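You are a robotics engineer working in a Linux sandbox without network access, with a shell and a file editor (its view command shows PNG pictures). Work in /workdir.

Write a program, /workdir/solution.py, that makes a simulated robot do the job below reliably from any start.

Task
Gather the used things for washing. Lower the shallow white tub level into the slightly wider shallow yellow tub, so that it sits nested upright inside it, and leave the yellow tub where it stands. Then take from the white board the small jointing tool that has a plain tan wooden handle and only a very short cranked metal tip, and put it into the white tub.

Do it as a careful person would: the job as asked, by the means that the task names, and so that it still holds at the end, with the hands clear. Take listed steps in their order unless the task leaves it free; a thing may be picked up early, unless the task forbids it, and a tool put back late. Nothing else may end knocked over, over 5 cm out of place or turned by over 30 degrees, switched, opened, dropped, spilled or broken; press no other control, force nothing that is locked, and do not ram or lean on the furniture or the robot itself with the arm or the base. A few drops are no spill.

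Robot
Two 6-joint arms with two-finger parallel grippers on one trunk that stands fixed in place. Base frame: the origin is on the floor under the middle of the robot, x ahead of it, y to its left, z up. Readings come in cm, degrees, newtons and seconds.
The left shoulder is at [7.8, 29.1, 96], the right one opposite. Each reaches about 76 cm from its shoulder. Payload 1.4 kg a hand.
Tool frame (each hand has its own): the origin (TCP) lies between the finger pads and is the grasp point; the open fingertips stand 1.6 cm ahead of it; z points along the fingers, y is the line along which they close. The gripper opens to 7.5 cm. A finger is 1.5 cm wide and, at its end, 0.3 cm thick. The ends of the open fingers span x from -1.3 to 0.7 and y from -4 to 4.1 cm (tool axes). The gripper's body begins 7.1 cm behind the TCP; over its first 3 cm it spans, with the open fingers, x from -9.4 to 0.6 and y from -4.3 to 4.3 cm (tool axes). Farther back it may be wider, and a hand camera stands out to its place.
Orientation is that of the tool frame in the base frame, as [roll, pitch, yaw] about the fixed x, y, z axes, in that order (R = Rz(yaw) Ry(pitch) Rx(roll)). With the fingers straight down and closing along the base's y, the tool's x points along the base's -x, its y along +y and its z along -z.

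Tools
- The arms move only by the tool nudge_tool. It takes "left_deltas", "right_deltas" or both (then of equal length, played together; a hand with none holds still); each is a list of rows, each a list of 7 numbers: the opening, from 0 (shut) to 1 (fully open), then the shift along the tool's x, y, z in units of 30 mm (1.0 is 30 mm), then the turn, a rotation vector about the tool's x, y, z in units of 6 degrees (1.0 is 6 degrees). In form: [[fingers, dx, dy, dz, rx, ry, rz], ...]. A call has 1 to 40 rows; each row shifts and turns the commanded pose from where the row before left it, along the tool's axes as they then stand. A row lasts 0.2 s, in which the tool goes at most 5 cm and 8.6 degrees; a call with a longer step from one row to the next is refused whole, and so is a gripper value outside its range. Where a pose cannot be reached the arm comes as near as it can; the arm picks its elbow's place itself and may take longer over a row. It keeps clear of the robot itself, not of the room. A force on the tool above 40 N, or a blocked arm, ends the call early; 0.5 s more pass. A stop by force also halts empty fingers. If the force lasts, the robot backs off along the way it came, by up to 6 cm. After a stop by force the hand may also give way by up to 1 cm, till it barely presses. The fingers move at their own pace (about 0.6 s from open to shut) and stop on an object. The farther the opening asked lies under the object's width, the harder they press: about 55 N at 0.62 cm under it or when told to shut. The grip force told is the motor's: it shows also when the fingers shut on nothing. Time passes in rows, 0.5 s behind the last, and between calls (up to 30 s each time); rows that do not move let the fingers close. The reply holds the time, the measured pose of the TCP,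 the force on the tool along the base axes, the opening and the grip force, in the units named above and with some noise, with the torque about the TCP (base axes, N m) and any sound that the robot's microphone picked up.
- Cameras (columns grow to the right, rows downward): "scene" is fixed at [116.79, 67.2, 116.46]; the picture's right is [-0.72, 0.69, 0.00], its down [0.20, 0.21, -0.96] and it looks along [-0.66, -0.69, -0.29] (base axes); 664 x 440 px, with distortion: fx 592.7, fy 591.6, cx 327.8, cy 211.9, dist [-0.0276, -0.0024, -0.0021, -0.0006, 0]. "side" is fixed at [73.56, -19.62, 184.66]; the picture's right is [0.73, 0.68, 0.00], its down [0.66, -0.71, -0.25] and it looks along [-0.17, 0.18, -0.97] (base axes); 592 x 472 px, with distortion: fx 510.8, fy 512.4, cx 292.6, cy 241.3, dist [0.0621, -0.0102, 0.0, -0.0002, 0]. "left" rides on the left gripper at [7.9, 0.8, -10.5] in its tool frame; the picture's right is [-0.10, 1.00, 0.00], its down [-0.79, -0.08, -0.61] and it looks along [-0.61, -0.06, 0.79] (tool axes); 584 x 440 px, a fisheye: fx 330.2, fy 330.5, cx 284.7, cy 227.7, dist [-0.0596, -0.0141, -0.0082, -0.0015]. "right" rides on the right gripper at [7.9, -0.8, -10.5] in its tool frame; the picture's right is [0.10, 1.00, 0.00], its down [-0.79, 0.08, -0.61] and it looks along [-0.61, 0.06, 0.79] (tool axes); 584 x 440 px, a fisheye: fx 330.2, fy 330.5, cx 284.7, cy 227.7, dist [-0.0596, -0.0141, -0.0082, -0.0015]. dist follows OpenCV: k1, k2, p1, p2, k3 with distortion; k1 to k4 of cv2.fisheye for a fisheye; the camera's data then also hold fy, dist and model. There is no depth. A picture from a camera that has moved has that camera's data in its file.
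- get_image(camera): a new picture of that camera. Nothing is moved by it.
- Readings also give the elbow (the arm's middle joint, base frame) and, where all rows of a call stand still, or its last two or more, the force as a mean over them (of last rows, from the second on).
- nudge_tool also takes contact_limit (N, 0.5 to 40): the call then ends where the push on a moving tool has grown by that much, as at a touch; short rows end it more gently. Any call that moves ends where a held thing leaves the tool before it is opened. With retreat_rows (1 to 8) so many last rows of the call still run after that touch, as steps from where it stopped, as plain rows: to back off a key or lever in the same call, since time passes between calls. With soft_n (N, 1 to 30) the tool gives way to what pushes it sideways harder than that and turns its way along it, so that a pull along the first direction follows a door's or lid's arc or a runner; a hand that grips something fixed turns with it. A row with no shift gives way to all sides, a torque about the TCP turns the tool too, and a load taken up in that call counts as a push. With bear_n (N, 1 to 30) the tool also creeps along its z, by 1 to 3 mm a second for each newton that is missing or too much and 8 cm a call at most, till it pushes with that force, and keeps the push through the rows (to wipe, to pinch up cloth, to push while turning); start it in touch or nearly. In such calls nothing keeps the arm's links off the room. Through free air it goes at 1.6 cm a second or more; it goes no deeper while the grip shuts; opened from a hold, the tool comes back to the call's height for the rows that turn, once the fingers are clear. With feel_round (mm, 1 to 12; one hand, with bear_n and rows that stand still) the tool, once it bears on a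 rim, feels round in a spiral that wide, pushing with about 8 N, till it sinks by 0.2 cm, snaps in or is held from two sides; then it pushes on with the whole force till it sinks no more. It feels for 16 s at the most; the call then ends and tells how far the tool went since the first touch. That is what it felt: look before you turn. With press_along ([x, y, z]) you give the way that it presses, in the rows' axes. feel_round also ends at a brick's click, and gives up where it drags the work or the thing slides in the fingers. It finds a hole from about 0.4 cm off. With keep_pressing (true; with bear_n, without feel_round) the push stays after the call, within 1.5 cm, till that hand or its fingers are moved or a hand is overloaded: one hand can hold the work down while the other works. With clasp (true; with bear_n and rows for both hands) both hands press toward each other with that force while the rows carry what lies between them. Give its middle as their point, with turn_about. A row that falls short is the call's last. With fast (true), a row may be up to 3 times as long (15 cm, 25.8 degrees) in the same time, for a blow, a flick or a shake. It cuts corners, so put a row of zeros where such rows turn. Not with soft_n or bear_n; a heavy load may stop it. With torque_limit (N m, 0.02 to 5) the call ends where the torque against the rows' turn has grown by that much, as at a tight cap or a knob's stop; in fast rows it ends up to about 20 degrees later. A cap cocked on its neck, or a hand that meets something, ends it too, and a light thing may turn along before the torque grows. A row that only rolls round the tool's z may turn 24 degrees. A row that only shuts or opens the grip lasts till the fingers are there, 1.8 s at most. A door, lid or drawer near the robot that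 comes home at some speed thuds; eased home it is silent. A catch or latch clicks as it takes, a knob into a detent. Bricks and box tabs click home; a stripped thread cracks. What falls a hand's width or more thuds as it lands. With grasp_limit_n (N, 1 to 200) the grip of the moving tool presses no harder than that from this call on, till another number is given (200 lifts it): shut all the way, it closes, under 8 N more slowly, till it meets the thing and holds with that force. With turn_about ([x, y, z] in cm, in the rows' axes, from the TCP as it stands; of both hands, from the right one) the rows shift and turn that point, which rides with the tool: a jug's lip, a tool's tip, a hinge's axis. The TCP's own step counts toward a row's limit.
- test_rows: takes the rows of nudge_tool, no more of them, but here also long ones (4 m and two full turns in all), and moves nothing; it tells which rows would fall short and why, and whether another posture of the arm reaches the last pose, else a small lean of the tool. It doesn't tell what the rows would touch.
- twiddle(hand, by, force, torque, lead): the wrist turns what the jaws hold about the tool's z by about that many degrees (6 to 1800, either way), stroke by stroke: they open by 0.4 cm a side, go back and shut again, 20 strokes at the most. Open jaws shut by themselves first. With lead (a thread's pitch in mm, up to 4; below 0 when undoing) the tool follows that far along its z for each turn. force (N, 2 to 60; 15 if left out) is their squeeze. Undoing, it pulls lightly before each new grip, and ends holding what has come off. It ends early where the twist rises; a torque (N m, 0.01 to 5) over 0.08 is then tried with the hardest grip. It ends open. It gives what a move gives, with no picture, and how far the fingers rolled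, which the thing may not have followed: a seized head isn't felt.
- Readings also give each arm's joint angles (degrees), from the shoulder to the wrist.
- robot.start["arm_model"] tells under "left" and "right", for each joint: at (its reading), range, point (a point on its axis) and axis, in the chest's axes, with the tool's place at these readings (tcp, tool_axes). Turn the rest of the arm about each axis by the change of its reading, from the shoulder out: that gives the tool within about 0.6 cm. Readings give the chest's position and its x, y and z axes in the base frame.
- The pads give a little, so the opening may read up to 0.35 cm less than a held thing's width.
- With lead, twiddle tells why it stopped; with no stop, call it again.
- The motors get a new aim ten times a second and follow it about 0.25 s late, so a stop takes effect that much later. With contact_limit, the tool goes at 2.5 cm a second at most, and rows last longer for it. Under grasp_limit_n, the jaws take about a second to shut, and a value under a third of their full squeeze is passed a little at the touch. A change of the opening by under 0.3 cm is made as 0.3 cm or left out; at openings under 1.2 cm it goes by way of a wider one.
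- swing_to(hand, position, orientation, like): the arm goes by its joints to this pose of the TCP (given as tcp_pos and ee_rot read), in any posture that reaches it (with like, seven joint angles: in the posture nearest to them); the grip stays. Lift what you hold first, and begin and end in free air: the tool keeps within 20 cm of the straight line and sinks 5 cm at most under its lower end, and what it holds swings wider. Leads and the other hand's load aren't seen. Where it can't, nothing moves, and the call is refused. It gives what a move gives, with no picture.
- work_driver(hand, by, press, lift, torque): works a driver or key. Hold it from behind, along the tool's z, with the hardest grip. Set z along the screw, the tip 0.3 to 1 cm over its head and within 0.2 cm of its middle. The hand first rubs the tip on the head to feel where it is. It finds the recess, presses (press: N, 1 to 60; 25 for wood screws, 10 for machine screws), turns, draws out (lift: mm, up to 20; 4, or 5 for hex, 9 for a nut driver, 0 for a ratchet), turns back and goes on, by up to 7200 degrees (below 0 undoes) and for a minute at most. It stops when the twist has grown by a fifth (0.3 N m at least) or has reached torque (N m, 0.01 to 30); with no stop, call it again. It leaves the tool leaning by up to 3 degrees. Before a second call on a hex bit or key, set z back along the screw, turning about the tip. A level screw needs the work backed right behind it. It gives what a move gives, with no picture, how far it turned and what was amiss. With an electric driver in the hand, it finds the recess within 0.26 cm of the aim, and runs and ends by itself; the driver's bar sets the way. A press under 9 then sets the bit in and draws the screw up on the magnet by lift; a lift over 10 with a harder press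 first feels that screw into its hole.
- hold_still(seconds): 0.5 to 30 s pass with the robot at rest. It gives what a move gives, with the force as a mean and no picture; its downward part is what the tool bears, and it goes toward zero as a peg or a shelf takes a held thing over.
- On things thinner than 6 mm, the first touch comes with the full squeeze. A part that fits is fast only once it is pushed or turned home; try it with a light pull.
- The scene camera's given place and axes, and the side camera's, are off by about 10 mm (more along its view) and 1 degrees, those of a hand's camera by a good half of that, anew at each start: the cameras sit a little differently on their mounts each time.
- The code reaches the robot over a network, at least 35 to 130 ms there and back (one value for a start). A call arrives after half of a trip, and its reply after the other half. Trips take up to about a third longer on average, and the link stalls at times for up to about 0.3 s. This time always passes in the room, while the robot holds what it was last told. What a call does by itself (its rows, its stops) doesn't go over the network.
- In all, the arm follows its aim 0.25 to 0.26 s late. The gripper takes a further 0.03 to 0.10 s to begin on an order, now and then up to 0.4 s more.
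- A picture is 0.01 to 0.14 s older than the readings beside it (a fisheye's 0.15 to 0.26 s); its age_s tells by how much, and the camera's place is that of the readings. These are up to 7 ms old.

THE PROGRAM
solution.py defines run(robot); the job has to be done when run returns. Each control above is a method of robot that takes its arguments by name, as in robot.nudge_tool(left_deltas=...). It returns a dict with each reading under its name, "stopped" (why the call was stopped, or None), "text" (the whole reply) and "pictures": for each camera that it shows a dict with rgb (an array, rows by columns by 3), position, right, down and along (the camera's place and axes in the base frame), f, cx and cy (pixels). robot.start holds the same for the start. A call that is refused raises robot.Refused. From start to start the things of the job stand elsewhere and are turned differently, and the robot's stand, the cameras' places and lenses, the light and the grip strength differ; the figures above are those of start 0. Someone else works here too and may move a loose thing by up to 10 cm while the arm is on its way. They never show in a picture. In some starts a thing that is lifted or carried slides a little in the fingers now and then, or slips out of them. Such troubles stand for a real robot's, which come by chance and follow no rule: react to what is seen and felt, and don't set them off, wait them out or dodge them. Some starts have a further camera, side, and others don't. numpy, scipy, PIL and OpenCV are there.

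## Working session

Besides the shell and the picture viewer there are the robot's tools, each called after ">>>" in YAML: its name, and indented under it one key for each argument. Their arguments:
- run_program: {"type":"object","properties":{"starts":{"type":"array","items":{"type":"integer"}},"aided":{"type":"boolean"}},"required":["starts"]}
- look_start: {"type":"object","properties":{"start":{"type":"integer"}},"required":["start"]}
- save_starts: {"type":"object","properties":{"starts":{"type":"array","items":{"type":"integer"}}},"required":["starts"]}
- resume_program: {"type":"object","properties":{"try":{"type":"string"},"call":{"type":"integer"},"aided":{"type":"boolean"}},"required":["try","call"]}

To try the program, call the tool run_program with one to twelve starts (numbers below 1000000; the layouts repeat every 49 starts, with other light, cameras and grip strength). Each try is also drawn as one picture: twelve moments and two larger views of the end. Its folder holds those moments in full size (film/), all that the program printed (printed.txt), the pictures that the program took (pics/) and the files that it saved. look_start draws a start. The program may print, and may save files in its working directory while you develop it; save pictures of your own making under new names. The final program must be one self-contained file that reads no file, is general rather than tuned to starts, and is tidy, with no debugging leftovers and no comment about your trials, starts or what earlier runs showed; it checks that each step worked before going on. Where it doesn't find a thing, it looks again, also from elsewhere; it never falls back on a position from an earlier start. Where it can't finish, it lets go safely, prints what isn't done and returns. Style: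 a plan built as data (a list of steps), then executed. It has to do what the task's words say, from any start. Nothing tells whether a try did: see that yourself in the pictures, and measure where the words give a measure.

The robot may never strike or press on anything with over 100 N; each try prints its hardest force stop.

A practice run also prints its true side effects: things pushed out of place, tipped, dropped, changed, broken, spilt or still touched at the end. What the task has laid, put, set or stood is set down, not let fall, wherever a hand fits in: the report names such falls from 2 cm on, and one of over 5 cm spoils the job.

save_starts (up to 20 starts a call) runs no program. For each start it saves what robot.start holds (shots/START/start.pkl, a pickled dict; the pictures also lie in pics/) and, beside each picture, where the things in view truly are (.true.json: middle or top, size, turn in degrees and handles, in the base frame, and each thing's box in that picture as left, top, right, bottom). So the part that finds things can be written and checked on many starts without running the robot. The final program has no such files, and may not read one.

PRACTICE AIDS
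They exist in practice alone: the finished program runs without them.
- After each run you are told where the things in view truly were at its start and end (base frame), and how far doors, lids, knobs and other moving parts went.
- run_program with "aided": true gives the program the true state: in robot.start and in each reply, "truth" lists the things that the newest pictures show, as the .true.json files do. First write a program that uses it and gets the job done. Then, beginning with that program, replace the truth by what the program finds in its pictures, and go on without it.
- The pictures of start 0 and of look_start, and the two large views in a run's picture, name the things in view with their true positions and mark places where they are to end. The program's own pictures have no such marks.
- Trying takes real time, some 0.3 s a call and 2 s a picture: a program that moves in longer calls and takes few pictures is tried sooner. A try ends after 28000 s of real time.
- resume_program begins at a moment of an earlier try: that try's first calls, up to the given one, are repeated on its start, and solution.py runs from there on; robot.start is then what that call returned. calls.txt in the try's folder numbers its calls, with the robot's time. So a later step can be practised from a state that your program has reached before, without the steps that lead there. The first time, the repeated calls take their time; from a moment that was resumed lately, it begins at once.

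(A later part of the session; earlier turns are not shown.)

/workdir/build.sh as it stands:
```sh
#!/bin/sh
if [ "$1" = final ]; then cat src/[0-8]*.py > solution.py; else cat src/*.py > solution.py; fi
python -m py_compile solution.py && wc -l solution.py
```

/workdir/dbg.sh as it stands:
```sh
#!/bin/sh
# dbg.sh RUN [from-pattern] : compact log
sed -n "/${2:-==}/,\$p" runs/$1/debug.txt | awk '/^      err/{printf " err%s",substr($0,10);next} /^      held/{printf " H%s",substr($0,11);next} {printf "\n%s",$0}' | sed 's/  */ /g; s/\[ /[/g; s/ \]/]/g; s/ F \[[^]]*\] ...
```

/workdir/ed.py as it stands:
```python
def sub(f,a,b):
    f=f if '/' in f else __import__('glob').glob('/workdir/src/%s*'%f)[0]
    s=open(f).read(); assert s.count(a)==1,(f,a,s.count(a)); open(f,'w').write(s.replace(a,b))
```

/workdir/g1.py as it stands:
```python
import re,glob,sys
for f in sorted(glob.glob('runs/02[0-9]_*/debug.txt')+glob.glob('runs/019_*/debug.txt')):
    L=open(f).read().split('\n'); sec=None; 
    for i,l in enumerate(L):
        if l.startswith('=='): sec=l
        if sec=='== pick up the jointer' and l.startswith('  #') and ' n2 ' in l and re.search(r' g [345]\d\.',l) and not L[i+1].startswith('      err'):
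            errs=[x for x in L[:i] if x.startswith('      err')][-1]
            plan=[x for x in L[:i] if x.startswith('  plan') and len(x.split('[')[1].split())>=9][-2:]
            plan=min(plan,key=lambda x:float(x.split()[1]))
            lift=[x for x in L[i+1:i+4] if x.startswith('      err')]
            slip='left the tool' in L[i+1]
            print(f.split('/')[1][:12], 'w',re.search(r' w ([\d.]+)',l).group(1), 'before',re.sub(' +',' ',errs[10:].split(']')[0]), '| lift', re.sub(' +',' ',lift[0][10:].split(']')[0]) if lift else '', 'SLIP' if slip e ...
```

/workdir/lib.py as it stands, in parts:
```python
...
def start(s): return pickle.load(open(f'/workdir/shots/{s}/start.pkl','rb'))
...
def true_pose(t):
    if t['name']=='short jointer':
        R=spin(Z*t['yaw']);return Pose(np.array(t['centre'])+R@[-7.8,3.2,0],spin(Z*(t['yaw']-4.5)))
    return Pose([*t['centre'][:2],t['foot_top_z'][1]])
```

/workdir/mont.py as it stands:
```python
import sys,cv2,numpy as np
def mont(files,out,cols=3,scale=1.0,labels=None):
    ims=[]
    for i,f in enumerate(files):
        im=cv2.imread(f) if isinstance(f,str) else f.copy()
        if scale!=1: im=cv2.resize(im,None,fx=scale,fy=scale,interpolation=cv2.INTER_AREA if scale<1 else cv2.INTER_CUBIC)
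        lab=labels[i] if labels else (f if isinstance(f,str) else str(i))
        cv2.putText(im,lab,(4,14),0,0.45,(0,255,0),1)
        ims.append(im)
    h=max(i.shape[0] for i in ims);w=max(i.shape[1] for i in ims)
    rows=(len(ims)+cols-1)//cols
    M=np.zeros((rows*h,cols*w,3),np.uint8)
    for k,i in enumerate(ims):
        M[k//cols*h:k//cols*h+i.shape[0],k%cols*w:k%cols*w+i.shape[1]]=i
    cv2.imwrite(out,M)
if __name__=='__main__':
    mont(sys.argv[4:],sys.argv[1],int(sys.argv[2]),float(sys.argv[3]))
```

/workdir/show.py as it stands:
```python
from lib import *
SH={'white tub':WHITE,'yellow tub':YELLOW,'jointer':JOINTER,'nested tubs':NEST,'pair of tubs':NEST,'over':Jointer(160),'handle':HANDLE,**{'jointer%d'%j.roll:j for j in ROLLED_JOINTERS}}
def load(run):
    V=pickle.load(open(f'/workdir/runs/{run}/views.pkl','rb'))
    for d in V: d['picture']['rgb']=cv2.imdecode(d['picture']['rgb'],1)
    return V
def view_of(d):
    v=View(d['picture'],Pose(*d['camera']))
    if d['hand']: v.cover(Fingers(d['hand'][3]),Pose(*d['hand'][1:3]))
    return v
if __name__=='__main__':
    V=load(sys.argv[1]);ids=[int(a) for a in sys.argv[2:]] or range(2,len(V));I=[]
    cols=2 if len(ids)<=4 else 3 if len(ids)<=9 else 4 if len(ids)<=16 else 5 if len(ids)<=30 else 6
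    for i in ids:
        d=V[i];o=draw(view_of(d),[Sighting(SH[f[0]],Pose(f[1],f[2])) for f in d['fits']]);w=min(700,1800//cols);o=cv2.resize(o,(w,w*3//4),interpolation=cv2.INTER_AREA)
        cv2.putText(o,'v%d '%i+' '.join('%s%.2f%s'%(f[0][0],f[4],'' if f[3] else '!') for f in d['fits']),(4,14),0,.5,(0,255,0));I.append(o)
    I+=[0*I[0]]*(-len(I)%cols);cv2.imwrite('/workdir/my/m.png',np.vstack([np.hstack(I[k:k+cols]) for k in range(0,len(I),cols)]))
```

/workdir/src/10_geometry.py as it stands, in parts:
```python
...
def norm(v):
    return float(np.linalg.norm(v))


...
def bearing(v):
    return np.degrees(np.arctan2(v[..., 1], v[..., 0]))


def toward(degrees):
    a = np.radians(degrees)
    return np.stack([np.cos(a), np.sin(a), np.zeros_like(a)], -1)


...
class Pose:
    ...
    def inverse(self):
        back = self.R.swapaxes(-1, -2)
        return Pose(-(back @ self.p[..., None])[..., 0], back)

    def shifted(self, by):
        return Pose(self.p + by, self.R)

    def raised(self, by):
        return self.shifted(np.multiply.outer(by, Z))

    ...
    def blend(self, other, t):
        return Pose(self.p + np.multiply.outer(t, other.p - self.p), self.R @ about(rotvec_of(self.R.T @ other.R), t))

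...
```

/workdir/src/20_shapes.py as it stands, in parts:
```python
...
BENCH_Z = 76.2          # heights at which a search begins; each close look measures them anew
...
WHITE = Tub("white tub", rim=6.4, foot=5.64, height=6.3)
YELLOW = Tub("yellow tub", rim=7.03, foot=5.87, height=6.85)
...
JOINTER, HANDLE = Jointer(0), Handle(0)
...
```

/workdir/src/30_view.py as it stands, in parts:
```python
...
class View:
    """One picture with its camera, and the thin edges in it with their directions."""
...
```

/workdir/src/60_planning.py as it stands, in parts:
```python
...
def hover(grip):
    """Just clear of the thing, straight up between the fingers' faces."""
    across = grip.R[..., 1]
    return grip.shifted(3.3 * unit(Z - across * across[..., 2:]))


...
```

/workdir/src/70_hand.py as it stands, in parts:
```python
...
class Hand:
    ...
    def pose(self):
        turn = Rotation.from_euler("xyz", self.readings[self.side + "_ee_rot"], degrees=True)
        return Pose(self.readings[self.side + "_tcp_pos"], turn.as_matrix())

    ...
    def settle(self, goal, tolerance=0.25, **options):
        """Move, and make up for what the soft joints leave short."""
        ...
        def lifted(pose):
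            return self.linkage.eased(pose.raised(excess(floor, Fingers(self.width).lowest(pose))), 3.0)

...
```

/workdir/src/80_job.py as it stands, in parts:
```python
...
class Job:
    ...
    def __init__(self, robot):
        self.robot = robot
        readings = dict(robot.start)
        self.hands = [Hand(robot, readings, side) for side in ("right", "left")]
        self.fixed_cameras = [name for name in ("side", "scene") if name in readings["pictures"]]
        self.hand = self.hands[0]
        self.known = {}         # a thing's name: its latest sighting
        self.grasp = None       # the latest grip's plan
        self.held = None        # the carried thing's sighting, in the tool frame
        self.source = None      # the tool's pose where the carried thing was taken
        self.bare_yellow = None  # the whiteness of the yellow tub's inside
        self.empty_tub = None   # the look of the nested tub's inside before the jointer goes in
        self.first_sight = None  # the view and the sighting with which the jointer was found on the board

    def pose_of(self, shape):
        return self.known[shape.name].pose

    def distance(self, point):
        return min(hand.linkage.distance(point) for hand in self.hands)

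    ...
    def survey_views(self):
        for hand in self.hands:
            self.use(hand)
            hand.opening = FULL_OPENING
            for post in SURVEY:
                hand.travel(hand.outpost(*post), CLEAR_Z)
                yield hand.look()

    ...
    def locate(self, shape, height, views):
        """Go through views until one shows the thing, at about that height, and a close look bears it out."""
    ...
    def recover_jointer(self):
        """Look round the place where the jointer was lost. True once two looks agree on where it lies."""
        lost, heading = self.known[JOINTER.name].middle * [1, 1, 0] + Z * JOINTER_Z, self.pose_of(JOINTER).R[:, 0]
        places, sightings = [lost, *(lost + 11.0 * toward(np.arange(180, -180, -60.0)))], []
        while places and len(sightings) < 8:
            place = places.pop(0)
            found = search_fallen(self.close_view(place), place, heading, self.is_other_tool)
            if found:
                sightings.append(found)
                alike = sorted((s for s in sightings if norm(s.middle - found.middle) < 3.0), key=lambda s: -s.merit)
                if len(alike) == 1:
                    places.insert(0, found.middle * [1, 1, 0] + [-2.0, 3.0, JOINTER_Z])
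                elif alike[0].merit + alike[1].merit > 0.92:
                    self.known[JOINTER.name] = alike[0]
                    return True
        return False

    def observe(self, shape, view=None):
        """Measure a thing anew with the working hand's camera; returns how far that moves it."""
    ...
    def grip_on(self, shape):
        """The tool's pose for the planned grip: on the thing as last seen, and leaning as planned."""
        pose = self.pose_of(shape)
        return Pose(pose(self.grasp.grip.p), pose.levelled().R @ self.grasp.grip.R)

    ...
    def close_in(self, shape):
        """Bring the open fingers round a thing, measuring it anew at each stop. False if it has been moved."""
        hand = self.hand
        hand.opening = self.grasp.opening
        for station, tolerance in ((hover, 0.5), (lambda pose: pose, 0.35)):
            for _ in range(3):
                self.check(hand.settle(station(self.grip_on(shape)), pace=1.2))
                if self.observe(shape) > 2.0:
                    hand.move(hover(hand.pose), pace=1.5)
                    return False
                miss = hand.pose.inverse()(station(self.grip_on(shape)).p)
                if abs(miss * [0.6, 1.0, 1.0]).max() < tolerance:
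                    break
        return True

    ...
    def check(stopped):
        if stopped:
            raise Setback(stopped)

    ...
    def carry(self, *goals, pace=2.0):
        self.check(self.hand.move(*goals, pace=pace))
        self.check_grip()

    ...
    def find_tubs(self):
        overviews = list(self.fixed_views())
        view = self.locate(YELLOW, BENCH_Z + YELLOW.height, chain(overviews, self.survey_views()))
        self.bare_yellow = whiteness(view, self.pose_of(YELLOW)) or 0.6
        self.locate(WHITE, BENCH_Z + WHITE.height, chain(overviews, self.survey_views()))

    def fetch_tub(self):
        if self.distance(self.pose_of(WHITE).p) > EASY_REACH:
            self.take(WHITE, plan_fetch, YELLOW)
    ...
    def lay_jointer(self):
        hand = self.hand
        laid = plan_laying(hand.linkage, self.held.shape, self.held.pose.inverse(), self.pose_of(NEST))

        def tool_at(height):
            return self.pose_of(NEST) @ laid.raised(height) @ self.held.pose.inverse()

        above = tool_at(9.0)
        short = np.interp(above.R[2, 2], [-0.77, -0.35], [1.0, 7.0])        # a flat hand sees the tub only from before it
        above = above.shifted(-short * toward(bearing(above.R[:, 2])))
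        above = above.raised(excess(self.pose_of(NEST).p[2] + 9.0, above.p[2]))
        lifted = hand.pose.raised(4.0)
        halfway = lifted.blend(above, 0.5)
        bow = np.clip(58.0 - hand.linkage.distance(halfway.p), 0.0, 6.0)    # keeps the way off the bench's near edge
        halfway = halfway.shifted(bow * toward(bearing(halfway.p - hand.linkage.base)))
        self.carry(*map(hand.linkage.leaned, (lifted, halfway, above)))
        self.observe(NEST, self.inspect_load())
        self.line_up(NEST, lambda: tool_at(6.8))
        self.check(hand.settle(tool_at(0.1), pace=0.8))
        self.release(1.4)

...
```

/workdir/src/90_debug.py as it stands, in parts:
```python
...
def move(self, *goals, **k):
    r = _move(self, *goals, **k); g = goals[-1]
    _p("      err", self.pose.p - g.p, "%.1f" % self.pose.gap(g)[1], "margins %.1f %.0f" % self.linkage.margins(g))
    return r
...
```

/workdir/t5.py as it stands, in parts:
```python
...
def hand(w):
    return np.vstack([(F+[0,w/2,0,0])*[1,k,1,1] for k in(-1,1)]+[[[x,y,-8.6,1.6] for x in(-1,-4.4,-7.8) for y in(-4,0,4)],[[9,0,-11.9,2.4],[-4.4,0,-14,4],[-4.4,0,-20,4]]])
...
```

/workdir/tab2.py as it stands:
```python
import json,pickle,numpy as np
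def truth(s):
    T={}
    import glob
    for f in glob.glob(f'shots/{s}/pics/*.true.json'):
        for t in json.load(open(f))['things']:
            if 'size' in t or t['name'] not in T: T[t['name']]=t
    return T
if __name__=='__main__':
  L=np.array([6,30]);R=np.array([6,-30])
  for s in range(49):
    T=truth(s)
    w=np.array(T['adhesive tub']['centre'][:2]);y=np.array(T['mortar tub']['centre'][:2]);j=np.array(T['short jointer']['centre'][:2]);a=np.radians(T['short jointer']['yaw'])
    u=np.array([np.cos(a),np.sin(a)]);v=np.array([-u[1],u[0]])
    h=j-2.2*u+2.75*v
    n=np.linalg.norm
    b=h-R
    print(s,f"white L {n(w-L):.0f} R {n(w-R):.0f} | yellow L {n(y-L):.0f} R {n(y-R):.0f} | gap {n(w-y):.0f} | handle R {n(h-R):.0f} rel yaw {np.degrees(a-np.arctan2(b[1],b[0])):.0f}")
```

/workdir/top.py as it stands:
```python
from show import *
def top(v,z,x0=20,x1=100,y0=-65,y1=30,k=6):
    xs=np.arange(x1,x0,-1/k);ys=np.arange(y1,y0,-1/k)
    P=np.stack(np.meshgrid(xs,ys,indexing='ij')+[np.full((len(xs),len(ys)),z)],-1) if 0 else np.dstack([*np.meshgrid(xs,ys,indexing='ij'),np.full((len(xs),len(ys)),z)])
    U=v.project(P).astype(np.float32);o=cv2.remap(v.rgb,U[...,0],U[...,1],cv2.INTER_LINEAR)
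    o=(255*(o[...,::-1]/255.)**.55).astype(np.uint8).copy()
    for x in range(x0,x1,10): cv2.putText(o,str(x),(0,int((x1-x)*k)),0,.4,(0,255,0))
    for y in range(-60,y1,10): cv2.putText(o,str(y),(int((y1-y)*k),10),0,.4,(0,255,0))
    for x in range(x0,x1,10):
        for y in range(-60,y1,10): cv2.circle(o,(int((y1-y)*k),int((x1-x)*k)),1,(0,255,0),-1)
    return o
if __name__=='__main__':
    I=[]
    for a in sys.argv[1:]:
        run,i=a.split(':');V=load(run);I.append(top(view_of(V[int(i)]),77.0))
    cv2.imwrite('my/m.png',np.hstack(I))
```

```bash
cd /workdir && cat lib.py | head -50; cat > g2.py <<'EOF'
from lib import *
np.set_printoptions(precision=0,suppress=True,linewidth=170)
T=truth(23)
for n,t in T.items(): print(n, str({k:v for k,v in t.items() if k not in('name','box')})[:200])
EOF
python g2.py
```

```text
import glob,pickle,json,sys,time
for _f in sorted(glob.glob('/workdir/src/[0-8]*.py')): exec(compile(open(_f).read(),_f,'exec'))
from mont import mont
from tab2 import truth
def tcp_of(r,side): return Pose(r[side+'_tcp_pos'],Rotation.from_euler('xyz',r[side+'_ee_rot'],degrees=True).as_matrix())
def start(s): return pickle.load(open(f'/workdir/shots/{s}/start.pkl','rb'))
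def draw(v,sights,crop=False,z=1,g=.75,size=None):
    o=(255*(v.rgb[...,::-1]/255.)**g).astype(np.uint8)
    U=[v.project(s.pose(s.shape.outline(s.pose.inverse()(v.camera.p))[0])) for s in sights if s is not None]
    x0=y0=0
    if crop and U:
        A=np.vstack(U);x0,y0=np.clip(A.min(0)-15,0,[o.shape[1]-20,o.shape[0]-20]).astype(int);x1,y1=np.maximum(A.max(0)+15,[x0+20,y0+20]).astype(int);o=o[y0:y1,x0:x1]
    if size: z=size/max(o.shape[:2])
    o=cv2.resize(o,None,fx=z,fy=z,interpolation=cv2.INTER_CUBIC)
    for k,u in enumerate(U):
        for p in (u-[x0,y0]+.5)*z-.5: cv2.circle(o,tuple(p.round().astype(int).tolist()),1,[(0,0,255),(0,255,0),(255,0,255),(0,255,255)][k%4],-1)
    return o
_M={}
def mount(s,side):
    if (s,side) not in _M:
        d=start(s);v=View(d['pictures'][side]);T=tcp_of(d,side)
        _M[s,side]=fit(v,Fingers(d[side+"_width"]),T,.6,.4).pose.inverse()@v.camera
    return _M[s,side]
def handview(s,side,r,pic):
    T=tcp_of(r,side);v=View(pic,T@mount(s,side))
    v.cover(Fingers(r[side+'_width']),T)
    return v
def true_pose(t):
    if t['name']=='short jointer':
        R=spin(Z*t['yaw']);return Pose(np.array(t['centre'])+R@[-7.8,3.2,0],spin(Z*(t['yaw']-4.5)))
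    return Pose([*t['centre'][:2],t['foot_top_z'][1]])
adhesive tub {'centre': [48.6, 24.2, 79.4], 'size': [13.4, 13.1, 6.4], 'yaw': 132.0, 'tilt': 0, 'foot_top_z': [76.2, 82.6]}
mortar tub {'centre': [39.5, -18.9, 79.7], 'size': [14.6, 14.2, 7.0], 'yaw': 166.0, 'tilt': 0, 'foot_top_z': [76.2, 83.1]}
short jointer {'centre': [77.4, -23.3, 79.2], 'size': [15.6, 8.1, 2.6], 'yaw': 67.0, 'tilt': 2, 'foot_top_z': [77.6, 80.7]}
```

```bash
cd /workdir && cat > g3.py <<'EOF'
from top import *
I=[]
for s in range(49):
    d=start(s)
    if 'side' not in d['pictures']: continue
    T=truth(s);w,y,j=[true_pose(T[n]) for n in('adhesive tub','mortar tub','short jointer')]
    k=2.6;o=top(View(d['pictures']['side']),77.0,10,100,-65,45,k)
    px=lambda p:(int((45-p[1])*k),int((100-p[0])*k))
    cv2.line(o,px(j(JOINTER.middle)),px(y.p),(0,0,255),1);cv2.putText(o,str(s),(20,30),0,.7,(0,255,255),2)
    I.append(o)
print(len(I))
I=I[:24]
while len(I)%6: I.append(I[0]*0)
cv2.imwrite('my/m.png',np.vstack([np.hstack(I[i:i+6]) for i in range(0,len(I),6)]))
EOF
python g3.py
```

```text
49
```

View /workdir/my/m.png

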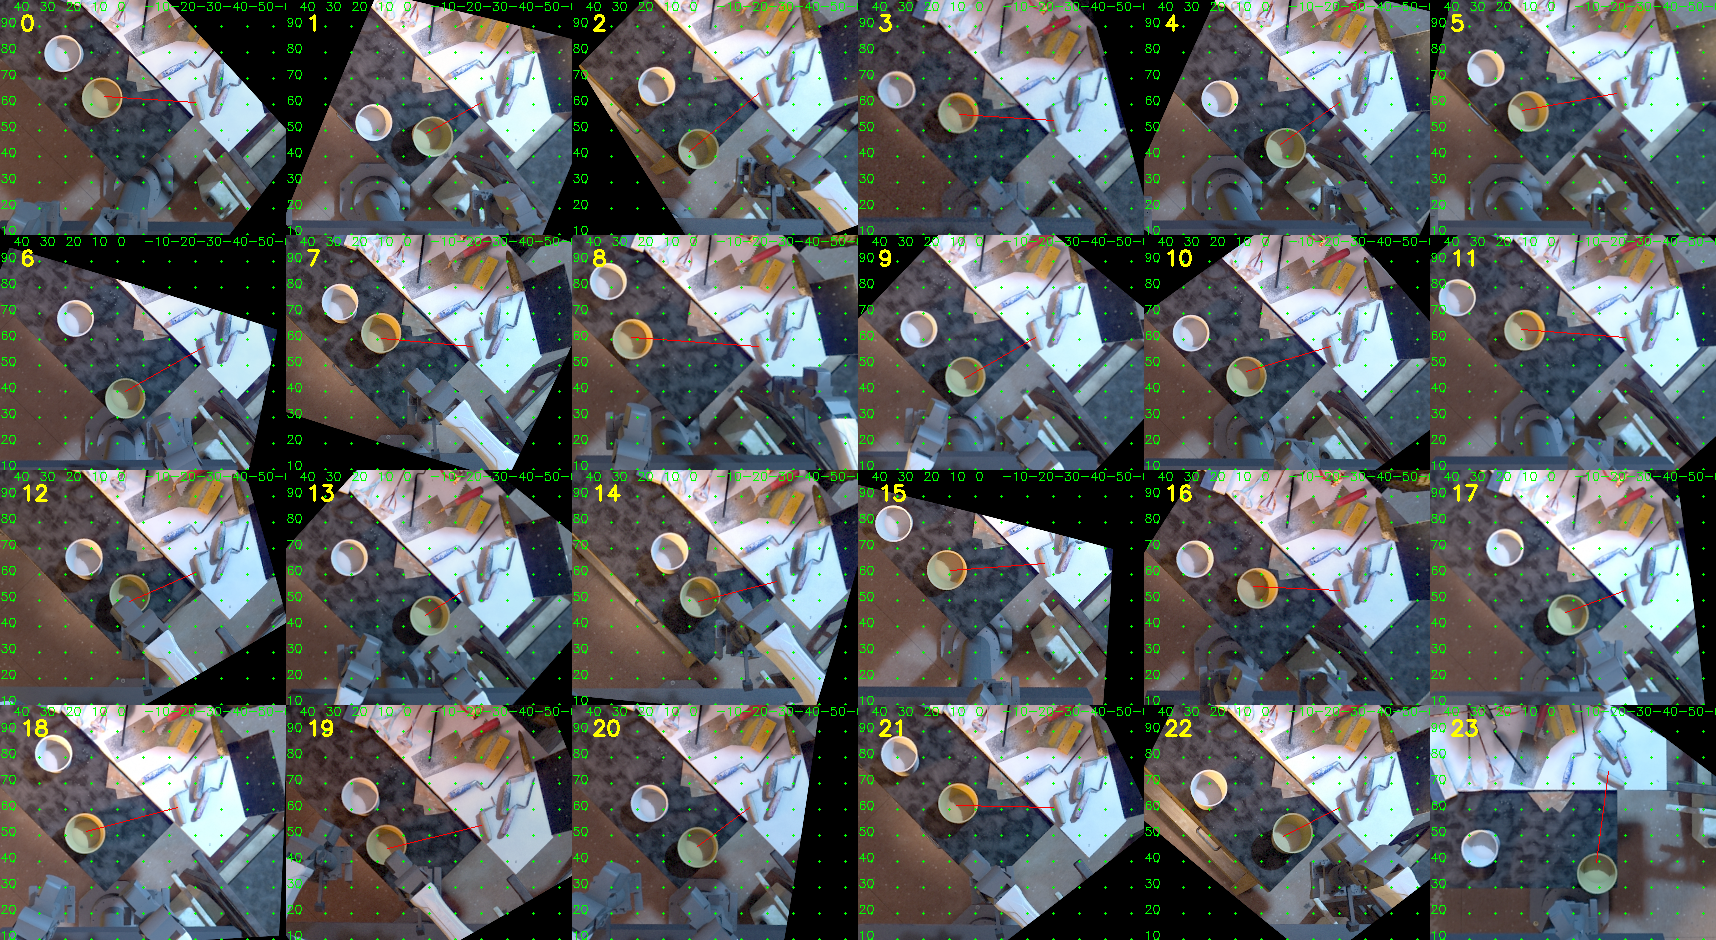

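```bash
cd /workdir && cat ed.py && python - <<'EOF'
from ed import sub
sub('80','''                self.check(hand.settle(station(self.grip_on(shape)), pace=1.2))
                if self.observe(shape) > 2.0:
                    hand.move(hover(hand.pose), pace=1.5)
                    return False
                miss = hand.pose.inverse()(station(self.grip_on(shape)).p)
''','''                goal = station(self.grip_on(shape))
                self.check(hand.settle(goal, pace=1.2))
                propped = np.clip(hand.pose.p[2] - goal.p[2], 0.0, 0.8)     # by a finger that rests on the board
                if self.observe(shape) > 2.0:
                    hand.move(hover(hand.pose), pace=1.5)
                    return False
                miss = hand.pose.inverse()(station(self.grip_on(shape)).raised(propped).p)
''')
sub('80','''            if found:
                sightings.append(found)''','''            if found and norm(found.middle - lost) < 19.0:
                sightings.append(found)''')
sub('80','''        halfway = lifted.blend(above, 0.5)
        bow = np.clip(58.0 - hand.linkage.distance(halfway.p), 0.0, 6.0)    # keeps the way off the bench's near edge
        halfway = halfway.shifted(bow * toward(bearing(halfway.p - hand.linkage.base)))
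        self.carry(*map(hand.linkage.leaned, (lifted, halfway, above)))
''','''        inside = lifted.blend(above, 0.4)
        inside = inside.shifted(self.inward * np.clip(61.0 - hand.linkage.distance(inside.p), 2.0, 7.0))
        self.carry(*map(hand.linkage.leaned, (lifted, inside, above)))
''')
sub('80','''        self.locate(WHITE, BENCH_Z + WHITE.height, chain(overviews, self.survey_views()))
''','''        self.locate(WHITE, BENCH_Z + WHITE.height, chain(overviews, self.survey_views()))
        if self.inward is None:
            self.inward = toward(bearing(self.pose_of(WHITE).p - self.pose_of(YELLOW).p))
''')
sub('80','''        self.bare_yellow = None  #''','''        self.inward = None      # along the bench, toward the white tub's first place: loads keep to that side of its end
        self.bare_yellow = None  #''')
EOF
./build.sh
```

```text
def sub(f,a,b):
    f=f if '/' in f else __import__('glob').glob('/workdir/src/%s*'%f)[0]
    s=open(f).read(); assert s.count(a)==1,(f,a,s.count(a)); open(f,'w').write(s.replace(a,b))
1499 solution.py
```

>>> run_program:
  starts: [100,101,103,104,105,108,110,112,114,115,117,118]

```text
start 100: the program ran to its end; ended at 143 s after 61 calls; force stops 0; side effects: none; picture: runs/026_start100/film.png
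truly, at the start (base frame, cm): adhesive tub middle [65.0, 15.2, 79.4], turned 124.0 degrees; mortar tub middle [41.7, -0.1, 79.7], turned -47.0 degrees; short jointer middle [66.5, -28.8, 79.2], turned 22.0 degrees
truly, at the end (base frame, cm): adhesive tub middle [41.5, -0.1, 80.7], turned 86.0 degrees; mortar tub middle [41.5, -0.1, 79.7], turned -44.0 degrees; short jointer middle [45.2, 0.0, 82.4], turned 51.0 degrees
truly, parts that move: safety drawer slides from 0 (shut) to 330 (open) mm: 0 at the start, 0 to 0 on the way, 0 at the end
Done: the tubs are nested and the jointer lies in the white one.
cpu 41 views 25

start 101: the program ran to its end; ended at 135 s after 59 calls; force stops 0; side effects: none; picture: runs/026_start101/film.png
truly, at the start (base frame, cm): adhesive tub middle [64.4, 28.8, 79.4], turned 168.0 degrees; mortar tub middle [55.8, 5.9, 79.7], turned 127.0 degrees; short jointer middle [55.9, -32.3, 79.2], turned 22.0 degrees
truly, at the end (base frame, cm): adhesive tub middle [55.8, 5.9, 80.7], turned 136.0 degrees; mortar tub middle [55.8, 6.0, 79.7], turned 127.0 degrees; short jointer middle [57.9, 5.6, 83.0], turned 36.0 degrees; pointing jointer middle [60.7, -42.6, 79.2], turned -14.0 degrees
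truly, parts that move: safety drawer slides from 0 (shut) to 330 (open) mm: 0 at the start, 0 to 0 on the way, 0 at the end; fixings drawer slides from 0 (shut) to 330 (open) mm: 0 at the start, 0 to 0 on the way, 0 at the end
Done: the tubs are nested and the jointer lies in the white one.
cpu 43 views 24

start 103: the program ran to its end; ended at 145 s after 65 calls; force stops 0; side effects: none; picture: runs/026_start103/film.png
truly, at the start (base frame, cm): adhesive tub middle [73.1, 24.8, 79.4], turned 53.0 degrees; mortar tub middle [57.4, 9.3, 79.7], turned -15.0 degrees; short jointer middle [66.5, -28.8, 79.2], turned 22.0 degrees
truly, at the end (base frame, cm): adhesive tub middle [57.5, 9.6, 80.7], turned 4.0 degrees; mortar tub middle [57.6, 9.7, 79.7], turned -17.0 degrees; short jointer middle [60.0, 9.3, 82.9], turned 46.0 degrees
truly, parts that move: safety drawer slides from 0 (shut) to 330 (open) mm: 0 at the start, 0 to 0 on the way, 0 at the end; fixings drawer slides from 0 (shut) to 330 (open) mm: 0 at the start, 0 to 0 on the way, 0 at the end
Done: the tubs are nested and the jointer lies in the white one.
cpu 39 views 26

start 104: the program ran to its end; ended at 184 s after 72 calls; force stops 0; side effects: none; picture: runs/026_start104/film.png
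truly, at the start (base frame, cm): adhesive tub middle [69.4, 14.8, 79.4], turned -96.0 degrees; mortar tub middle [40.0, -3.4, 79.7], turned -42.0 degrees; short jointer middle [59.5, -35.8, 79.2], turned 22.0 degrees
truly, at the end (base frame, cm): adhesive tub middle [39.8, -3.4, 80.7], turned -153.0 degrees; mortar tub middle [39.8, -3.3, 79.7], turned -40.0 degrees; short jointer middle [42.0, -3.1, 82.7], turned 51.0 degrees; pointing jointer middle [64.3, -46.2, 79.2], turned -14.0 degrees
truly, parts that move: safety drawer slides from 0 (shut) to 330 (open) mm: 0 at the start, 0 to 0 on the way, 0 at the end; fixings drawer slides from 0 (shut) to 330 (open) mm: 0 at the start, 0 to 0 on the way, 0 at the end
Done: the tubs are nested and the jointer lies in the white one.
cpu 67 views 31

start 105: the program ran to its end; ended at 124 s after 54 calls; force stops 0; side effects: none; picture: runs/026_start105/film.png
truly, at the start (base frame, cm): adhesive tub middle [71.9, 23.4, 79.4], turned -24.0 degrees; mortar tub middle [60.3, 8.3, 79.7], turned 148.0 degrees; short jointer middle [59.5, -28.8, 79.2], turned 22.0 degrees
truly, at the end (base frame, cm): adhesive tub middle [59.8, 8.1, 80.7], turned -66.0 degrees; mortar tub middle [59.8, 8.2, 79.7], turned 153.0 degrees; short jointer middle [62.1, 8.3, 82.6], turned 50.0 degrees; pointing jointer middle [64.3, -39.1, 79.2], turned -14.0 degrees
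truly, parts that move: safety drawer slides from 0 (shut) to 330 (open) mm: 0 at the start, 0 to 0 on the way, 0 at the end; fixings drawer slides from 0 (shut) to 330 (open) mm: 0 at the start, 0 to 0 on the way, 0 at the end
Done: the tubs are nested and the jointer lies in the white one.
cpu 36 views 22

start 108: the program ran to its end; ended at 125 s after 56 calls; force stops 0; side effects: none; picture: runs/026_start108/film.png
truly, at the start (base frame, cm): adhesive tub middle [63.4, 26.2, 79.4], turned 69.0 degrees; mortar tub middle [47.6, 5.7, 79.7], turned -89.0 degrees; short jointer middle [59.5, -28.8, 79.2], turned 22.0 degrees; pointing jointer middle [64.3, -39.1, 79.2], turned -14.0 degrees; flat jointer middle [76.3, -25.9, 79.3], turned -39.0 degrees; tongue trowel middle [76.4, -36.3, 79.9], turned 14.0 degrees; tan rag middle [67.2, -5.4, 76.5], its own corners [[75.3, -0.7, 76.9], [61.1, -3.8, 76.3], [62.8, -13.5, 76.7], [65.6, 0.5, 76.3]], 62% lying open; finishing trowel middle [68.6, -55.6, 80.3], turned -166.0 degrees
truly, at the end (base frame, cm): adhesive tub middle [47.3, 5.4, 80.7], turned 49.0 degrees; mortar tub middle [47.2, 5.3, 79.7], turned -90.0 degrees; short jointer middle [49.6, 5.6, 82.7], turned 46.0 degrees
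truly, parts that move: safety drawer slides from 0 (shut) to 330 (open) mm: 0 at the start, 0 to 0 on the way, 0 at the end
Done: the tubs are nested and the jointer lies in the white one.
cpu 37 views 24

start 110: the program ran to its end; ended at 136 s after 59 calls; force stops 0; side effects: none; picture: runs/026_start110/film.png
truly, at the start (base frame, cm): adhesive tub middle [63.4, 11.9, 79.4], turned -65.0 degrees; mortar tub middle [49.6, -4.8, 79.7], turned 139.0 degrees; short jointer middle [63.0, -32.3, 79.2], turned 22.0 degrees
truly, at the end (base frame, cm): adhesive tub middle [49.2, -4.9, 80.7], turned -96.0 degrees; mortar tub middle [49.2, -4.8, 79.7], turned 143.0 degrees; short jointer middle [51.4, -5.8, 82.8], turned 29.0 degrees
truly, parts that move: safety drawer slides from 0 (shut) to 330 (open) mm: 0 at the start, 0 to 0 on the way, 0 at the end
Done: the tubs are nested and the jointer lies in the white one.
cpu 39 views 23

start 112: the program ran to its end; ended at 201 s after 77 calls; force stops 0; side effects: none; picture: runs/026_start112/film.png
truly, at the start (base frame, cm): adhesive tub middle [66.1, 7.6, 79.4], turned 168.0 degrees; mortar tub middle [49.4, -3.5, 79.7], turned 26.0 degrees; short jointer middle [59.5, -35.8, 79.2], turned 22.0 degrees
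truly, at the end (base frame, cm): adhesive tub middle [49.4, -3.4, 80.7], turned 127.0 degrees; mortar tub middle [49.5, -3.3, 79.7], turned 26.0 degrees; short jointer middle [51.8, -3.5, 82.8], turned 50.0 degrees; pointing jointer middle [64.3, -46.1, 79.2], turned -14.0 degrees
truly, parts that move: safety drawer slides from 0 (shut) to 330 (open) mm: 0 at the start, 0 to 0 on the way, 0 at the end; fixings drawer slides from 0 (shut) to 330 (open) mm: 0 at the start, 0 to 0 on the way, 0 at the end
Setback in 'pick up the jointer': stopped in row 6 (right hand): the held thing left the tool; the commanded pose is now the measured one
Done: the tubs are nested and the jointer lies in the white one.
cpu 80 views 31

start 114: the program ran to its end; ended at 126 s after 56 calls; force stops 0; side effects: none; picture: runs/026_start114/film.png
truly, at the start (base frame, cm): adhesive tub middle [65.6, 25.6, 79.4], turned 123.0 degrees; mortar tub middle [55.2, 3.0, 79.7], turned 41.0 degrees; short jointer middle [55.9, -32.3, 79.2], turned 22.0 degrees
truly, at the end (base frame, cm): adhesive tub middle [55.4, 3.2, 80.7], turned 93.0 degrees; mortar tub middle [55.4, 3.3, 79.7], turned 41.0 degrees; short jointer middle [57.6, 3.1, 82.8], turned 45.0 degrees; pointing jointer middle [60.7, -42.6, 79.2], turned -14.0 degrees
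truly, parts that move: safety drawer slides from 0 (shut) to 330 (open) mm: 0 at the start, 0 to 0 on the way, 0 at the end; fixings drawer slides from 0 (shut) to 330 (open) mm: 0 at the start, 0 to 0 on the way, 0 at the end
Done: the tubs are nested and the jointer lies in the white one.
cpu 34 views 23

start 115: the program ran to its end; ended at 130 s after 54 calls; force stops 0; side effects: none; picture: runs/026_start115/film.png
truly, at the start (base frame, cm): adhesive tub middle [69.7, 16.0, 79.4], turned -57.0 degrees; mortar tub middle [45.1, -7.2, 79.7], turned 40.0 degrees; short jointer middle [55.9, -32.3, 79.2], turned 22.0 degrees; tan rag middle [63.6, -8.9, 76.5], its own corners [[71.8, -4.2, 76.9], [57.6, -7.3, 76.3], [59.3, -17.0, 76.7], [62.1, -3.0, 76.3]], 62% lying open
truly, at the end (base frame, cm): adhesive tub middle [45.2, -7.0, 80.7], turned -62.0 degrees; mortar tub middle [45.1, -7.0, 79.7], turned 38.0 degrees; short jointer middle [47.6, -6.9, 82.5], turned 46.0 degrees; pointing jointer middle [60.7, -42.6, 79.2], turned -14.0 degrees
truly, parts that move: safety drawer slides from 0 (shut) to 330 (open) mm: 0 at the start, 0 to 0 on the way, 0 at the end
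Done: the tubs are nested and the jointer lies in the white one.
cpu 37 views 22

start 117: the program ran to its end; ended at 130 s after 59 calls; force stops 0; side effects: none; picture: runs/026_start117/film.png
truly, at the start (base frame, cm): adhesive tub middle [62.9, 15.9, 79.4], turned 107.0 degrees; mortar tub middle [44.9, 5.9, 79.7], turned -127.0 degrees; short jointer middle [55.9, -32.3, 79.2], turned 22.0 degrees
truly, at the end (base frame, cm): adhesive tub middle [45.3, 6.0, 80.7], turned 73.0 degrees; mortar tub middle [45.4, 6.0, 79.7], turned -127.0 degrees; short jointer middle [47.4, 6.1, 82.9], turned 47.0 degrees; pointing jointer middle [60.7, -42.6, 79.2], turned -14.0 degrees
truly, parts that move: safety drawer slides from 0 (shut) to 330 (open) mm: 0 at the start, 0 to 0 on the way, 0 at the end; fixings drawer slides from 0 (shut) to 330 (open) mm: 0 at the start, 0 to 0 on the way, 0 at the end
Done: the tubs are nested and the jointer lies in the white one.
cpu 39 views 24

start 118: the program ran to its end; ended at 137 s after 61 calls; force stops 0; side effects: none; picture: runs/026_start118/film.png
truly, at the start (base frame, cm): adhesive tub middle [61.4, 14.4, 79.4], turned -41.0 degrees; mortar tub middle [45.4, -3.4, 79.7], turned 138.0 degrees; short jointer middle [63.0, -25.2, 79.2], turned 22.0 degrees
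truly, at the end (base frame, cm): adhesive tub middle [45.4, -3.2, 80.7], turned -73.0 degrees; mortar tub middle [45.5, -3.2, 79.7], turned 139.0 degrees; short jointer middle [47.8, -3.4, 82.7], turned 46.0 degrees
truly, parts that move: safety drawer slides from 0 (shut) to 330 (open) mm: 0 at the start, 0 to 0 on the way, 0 at the end
Done: the tubs are nested and the jointer lies in the white one.
cpu 42 views 24
```

View /workdir/runs/026_start101/film.png

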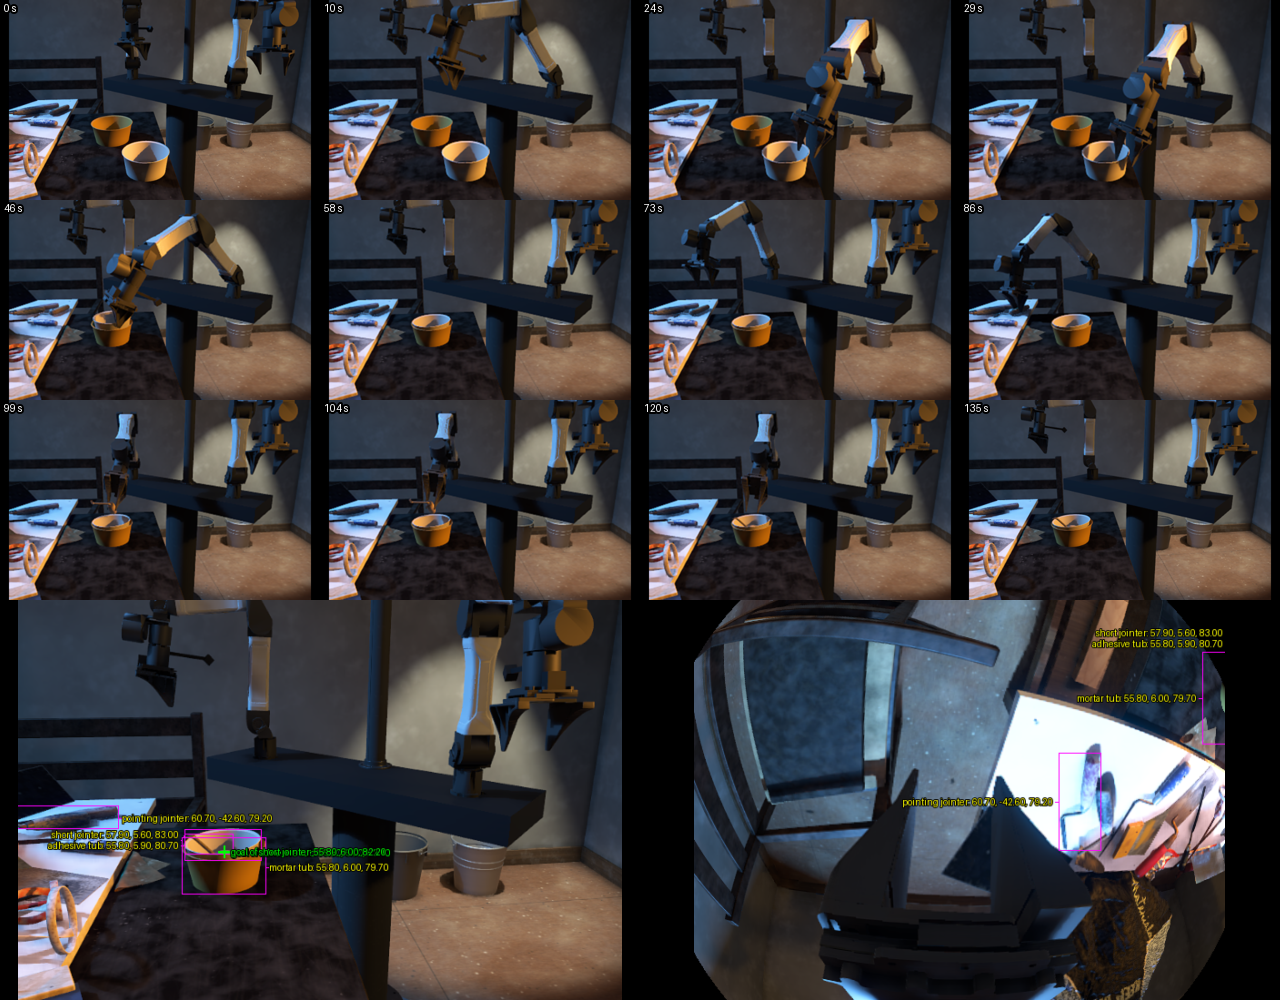

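```bash
cd /workdir; python g1.py | tail -0; sed -i "s#glob.glob('runs/02\[0-9\]_\*/debug.txt')+glob.glob('runs/019_\*/debug.txt')#glob.glob('runs/'+sys.argv[1]+'_*/debug.txt')#" g1.py; python g1.py 026; ./dbg.sh 026_start112 "== pick up the jointer" 140 | grep -v "^ plan" | head -32
```

```text
026_start100 w 2.51 before [-0. -0. 0. | lift [-0.2 0. -0.2  | 6.7 36. -17.2 0.2 -0.
026_start101 w 2.46 before [ 0. 0.1 -0.1 | lift [-0.3 -0.1 -0.4  | 6.6 20.3 3.3 0.2 0.
026_start103 w 2.48 before [0. 0.1 0.1 | lift [-0.2 -0.1 -0.5  | 6.6 35.7 -12.2 1. 0.
026_start104 w 2.48 before [ 0. -0.1 -0.2 | lift [-0.2 -0.1 -0.5  | 7. 21.4 2.4 0.3 0.1
026_start105 w 2.45 before [-0.1 0. -0.2 | lift [-0.3 -0.1 -0.6  | 6.3 24.9 3.8 0.5 -0.
026_start108 w 2.47 before [0. 0. 0. | lift [-0.2 -0. -0.5  | 6.9 21.5 2.2 0.3 -0.
026_start110 w 2.48 before [ 0.2 -0. 0.1 | lift [-0.4 0.1 -1.1  | 6.6 26.9 6.2 0.4 -0.
026_start112 w 2.48 before [-0. 0.1 0.1 | lift [-0.2 0. -0.5 SLIP | 6.7 19.7 2.9 0.1 -0.
026_start112 w 2.48 before [ 0.1 0. -0.1 | lift [-0.2 0.1 -0.5  | 6.6 18.4 0.7 0.1 -0.
026_start114 w 2.47 before [ 0.1 -0.2 0.1 | lift [-0.3 0. -0.4  | 7.2 17.8 3.9 0.4 -0.1
026_start115 w 2.48 before [-0. -0. -0.1 | lift [ 0.1 0. -0.3  | 6.8 15.9 2.3 0.3 -0.
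026_start117 w 2.47 before [ 0.1 -0. 0.1 | lift [-0.3 -0.1 -0.4  | 7.2 22.8 3.5 0.3 0.1
026_start118 w 2.44 before [0.2 0.1 0.2 | lift [-0.1 0. -0.5  | 6.9 25.7 2.6 0. 0.

== pick up the jointer
 #34 t86 r n6 [51.9 -36 90.6] w 7.49 g 0.1 err [0.1 -0.1 -0.6] 1.2 m 6.3 33
 v16 jointer OK of 3 like 0.57 sc 0.57 seen 1.00 [57.5 -34.3 80.1] [-3 2 17] mot 0.000
 v16 jointer OK of 8 like 0.57 sc 0.57 seen 1.00 [57.5 -34.3 80.1] [-2 1 17] mot 0.000
 #36 t91 r n8 [57.6 -34.3 84.4] w 5.41 g 0.0 err [-0 0.2 0.3] 0.4 m 3.4 36
 #37 t92 r n1 [57.7 -34.6 84] w 5.41 g 0.1 err [0.1 -0.1 -0.1] 0.3 m 3.4 36
 v17 jointer OK of 3 like 0.52 sc 0.59 seen 0.77 [57.8 -34.1 79.4] [-4 -2 17] mot 0.039
 v17 jointer NO of 8 like 0.19 sc 0.31 seen 1.00 [67.8 -51.6 80] [2 -1 168] mot 0.000
 #39 t97 r n2 [57.8 -34.4 83.1] w 5.41 g 0.0 err [-0 -0.2 -0.3] 0.5 m 3.4 36
 #40 t99 r n1 [57.8 -34 83] w 5.41 g 0.1 err [-0.1 0.2 -0.5] 0.4 m 3.4 36
 #41 t100 r n1 [57.8 -34.1 83.2] w 5.41 g 0.1 err [-0.1 0.1 -0.2] 0.3 m 3.4 36
 v18 jointer OK of 3 like 0.53 sc 0.59 seen 0.78 [57.8 -34 79.5] [-4 -2 18] mot 0.024
 v18 jointer NO of 8 like 0.23 sc 0.35 seen 0.91 [68.5 -51.5 79.4] [9 -1 172] mot 0.000
 #43 t105 r n4 [57.9 -33.7 80.3] w 5.41 g 0.1 err [0.1 0.3 0] 0.4 m 4.2 42
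 #44 t106 r n1 [57.8 -33.8 80.4] w 5.41 g 0.0 err [-0 0.1 0.1] 0.2 m 4.2 42
 v19 jointer OK of 3 like 0.67 sc 0.70 seen 0.66 [57.7 -33.9 79.4] [-2 -2 18] mot 0.036
 #46 t109 r n2 [57.8 -33.8 80.4] w 2.48 g 51.1 
 #47 t111 r n4 [57.6 -33.8 83.9] w 0.0 g 37.3 stopped in row 6 (right hand): the held thing left the tool; the commanded pose is now the mea
SETBACK stopped in row 6 (right hand): the held thing left the tool; the commanded pose is now the measured one
 #48 t113 r n2 [57.6 -33.8 83.9] w 1.49 g 0.0 
 #49 t115 r n6 [56.8 -34 89.5] w 1.49 g 0.1 err [-0 0.1 -0.3] 0.4 m 2.1 24
== find the jointer
 #50 t117 r n6 [52.9 -32.3 90.8] w 7.49 g 0.1 err [-0.1 -0 -0.5] 0.6 m 3.2 21
 v20 jointer OK of 8 like 0.61 sc 0.62 seen 1.00 [56.8 -35.7 80] [-2 2 20] mot 0.000
 v20 jointer10 OK of 3 like 0.64 sc 0.64 seen 1.00 [56.9 -35.7 79.7] [8 2 21] mot 0.000
 #52 t127 r n4 [51.2 -31.4 90.8] w 7.49 g 0.2 err [-0.1 -0.2 -0.5] 0.8 m 3.5 18
 v21 jointer NO of 8 like 0.35 sc 0.42 seen 0.92 [81.7 -37.5 75.9] [-2 1 141] mot 0.000
 v21 jointer130 NO of 2 like 0.21 sc 0.27 seen 1.00 [53.1 -33.3 79.2] [-0 -0 -134] mot 0.000
 #54 t137 r n6 [43.2 -32 91.3] w 7.49 g 0.1 err [0.1 0.3 0] 0.8 m 10.4 29
 v22 jointer OK of 8 like 0.54 sc 0.60 seen 0.91 [57.4 -36 79.3] [1 -2 22] mot 0.000
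 v22 jointer OK of 3 like 0.54 sc 0.60 seen 0.91 [57.4 -36 79.3] [1 -2 22] mot 0.000
```

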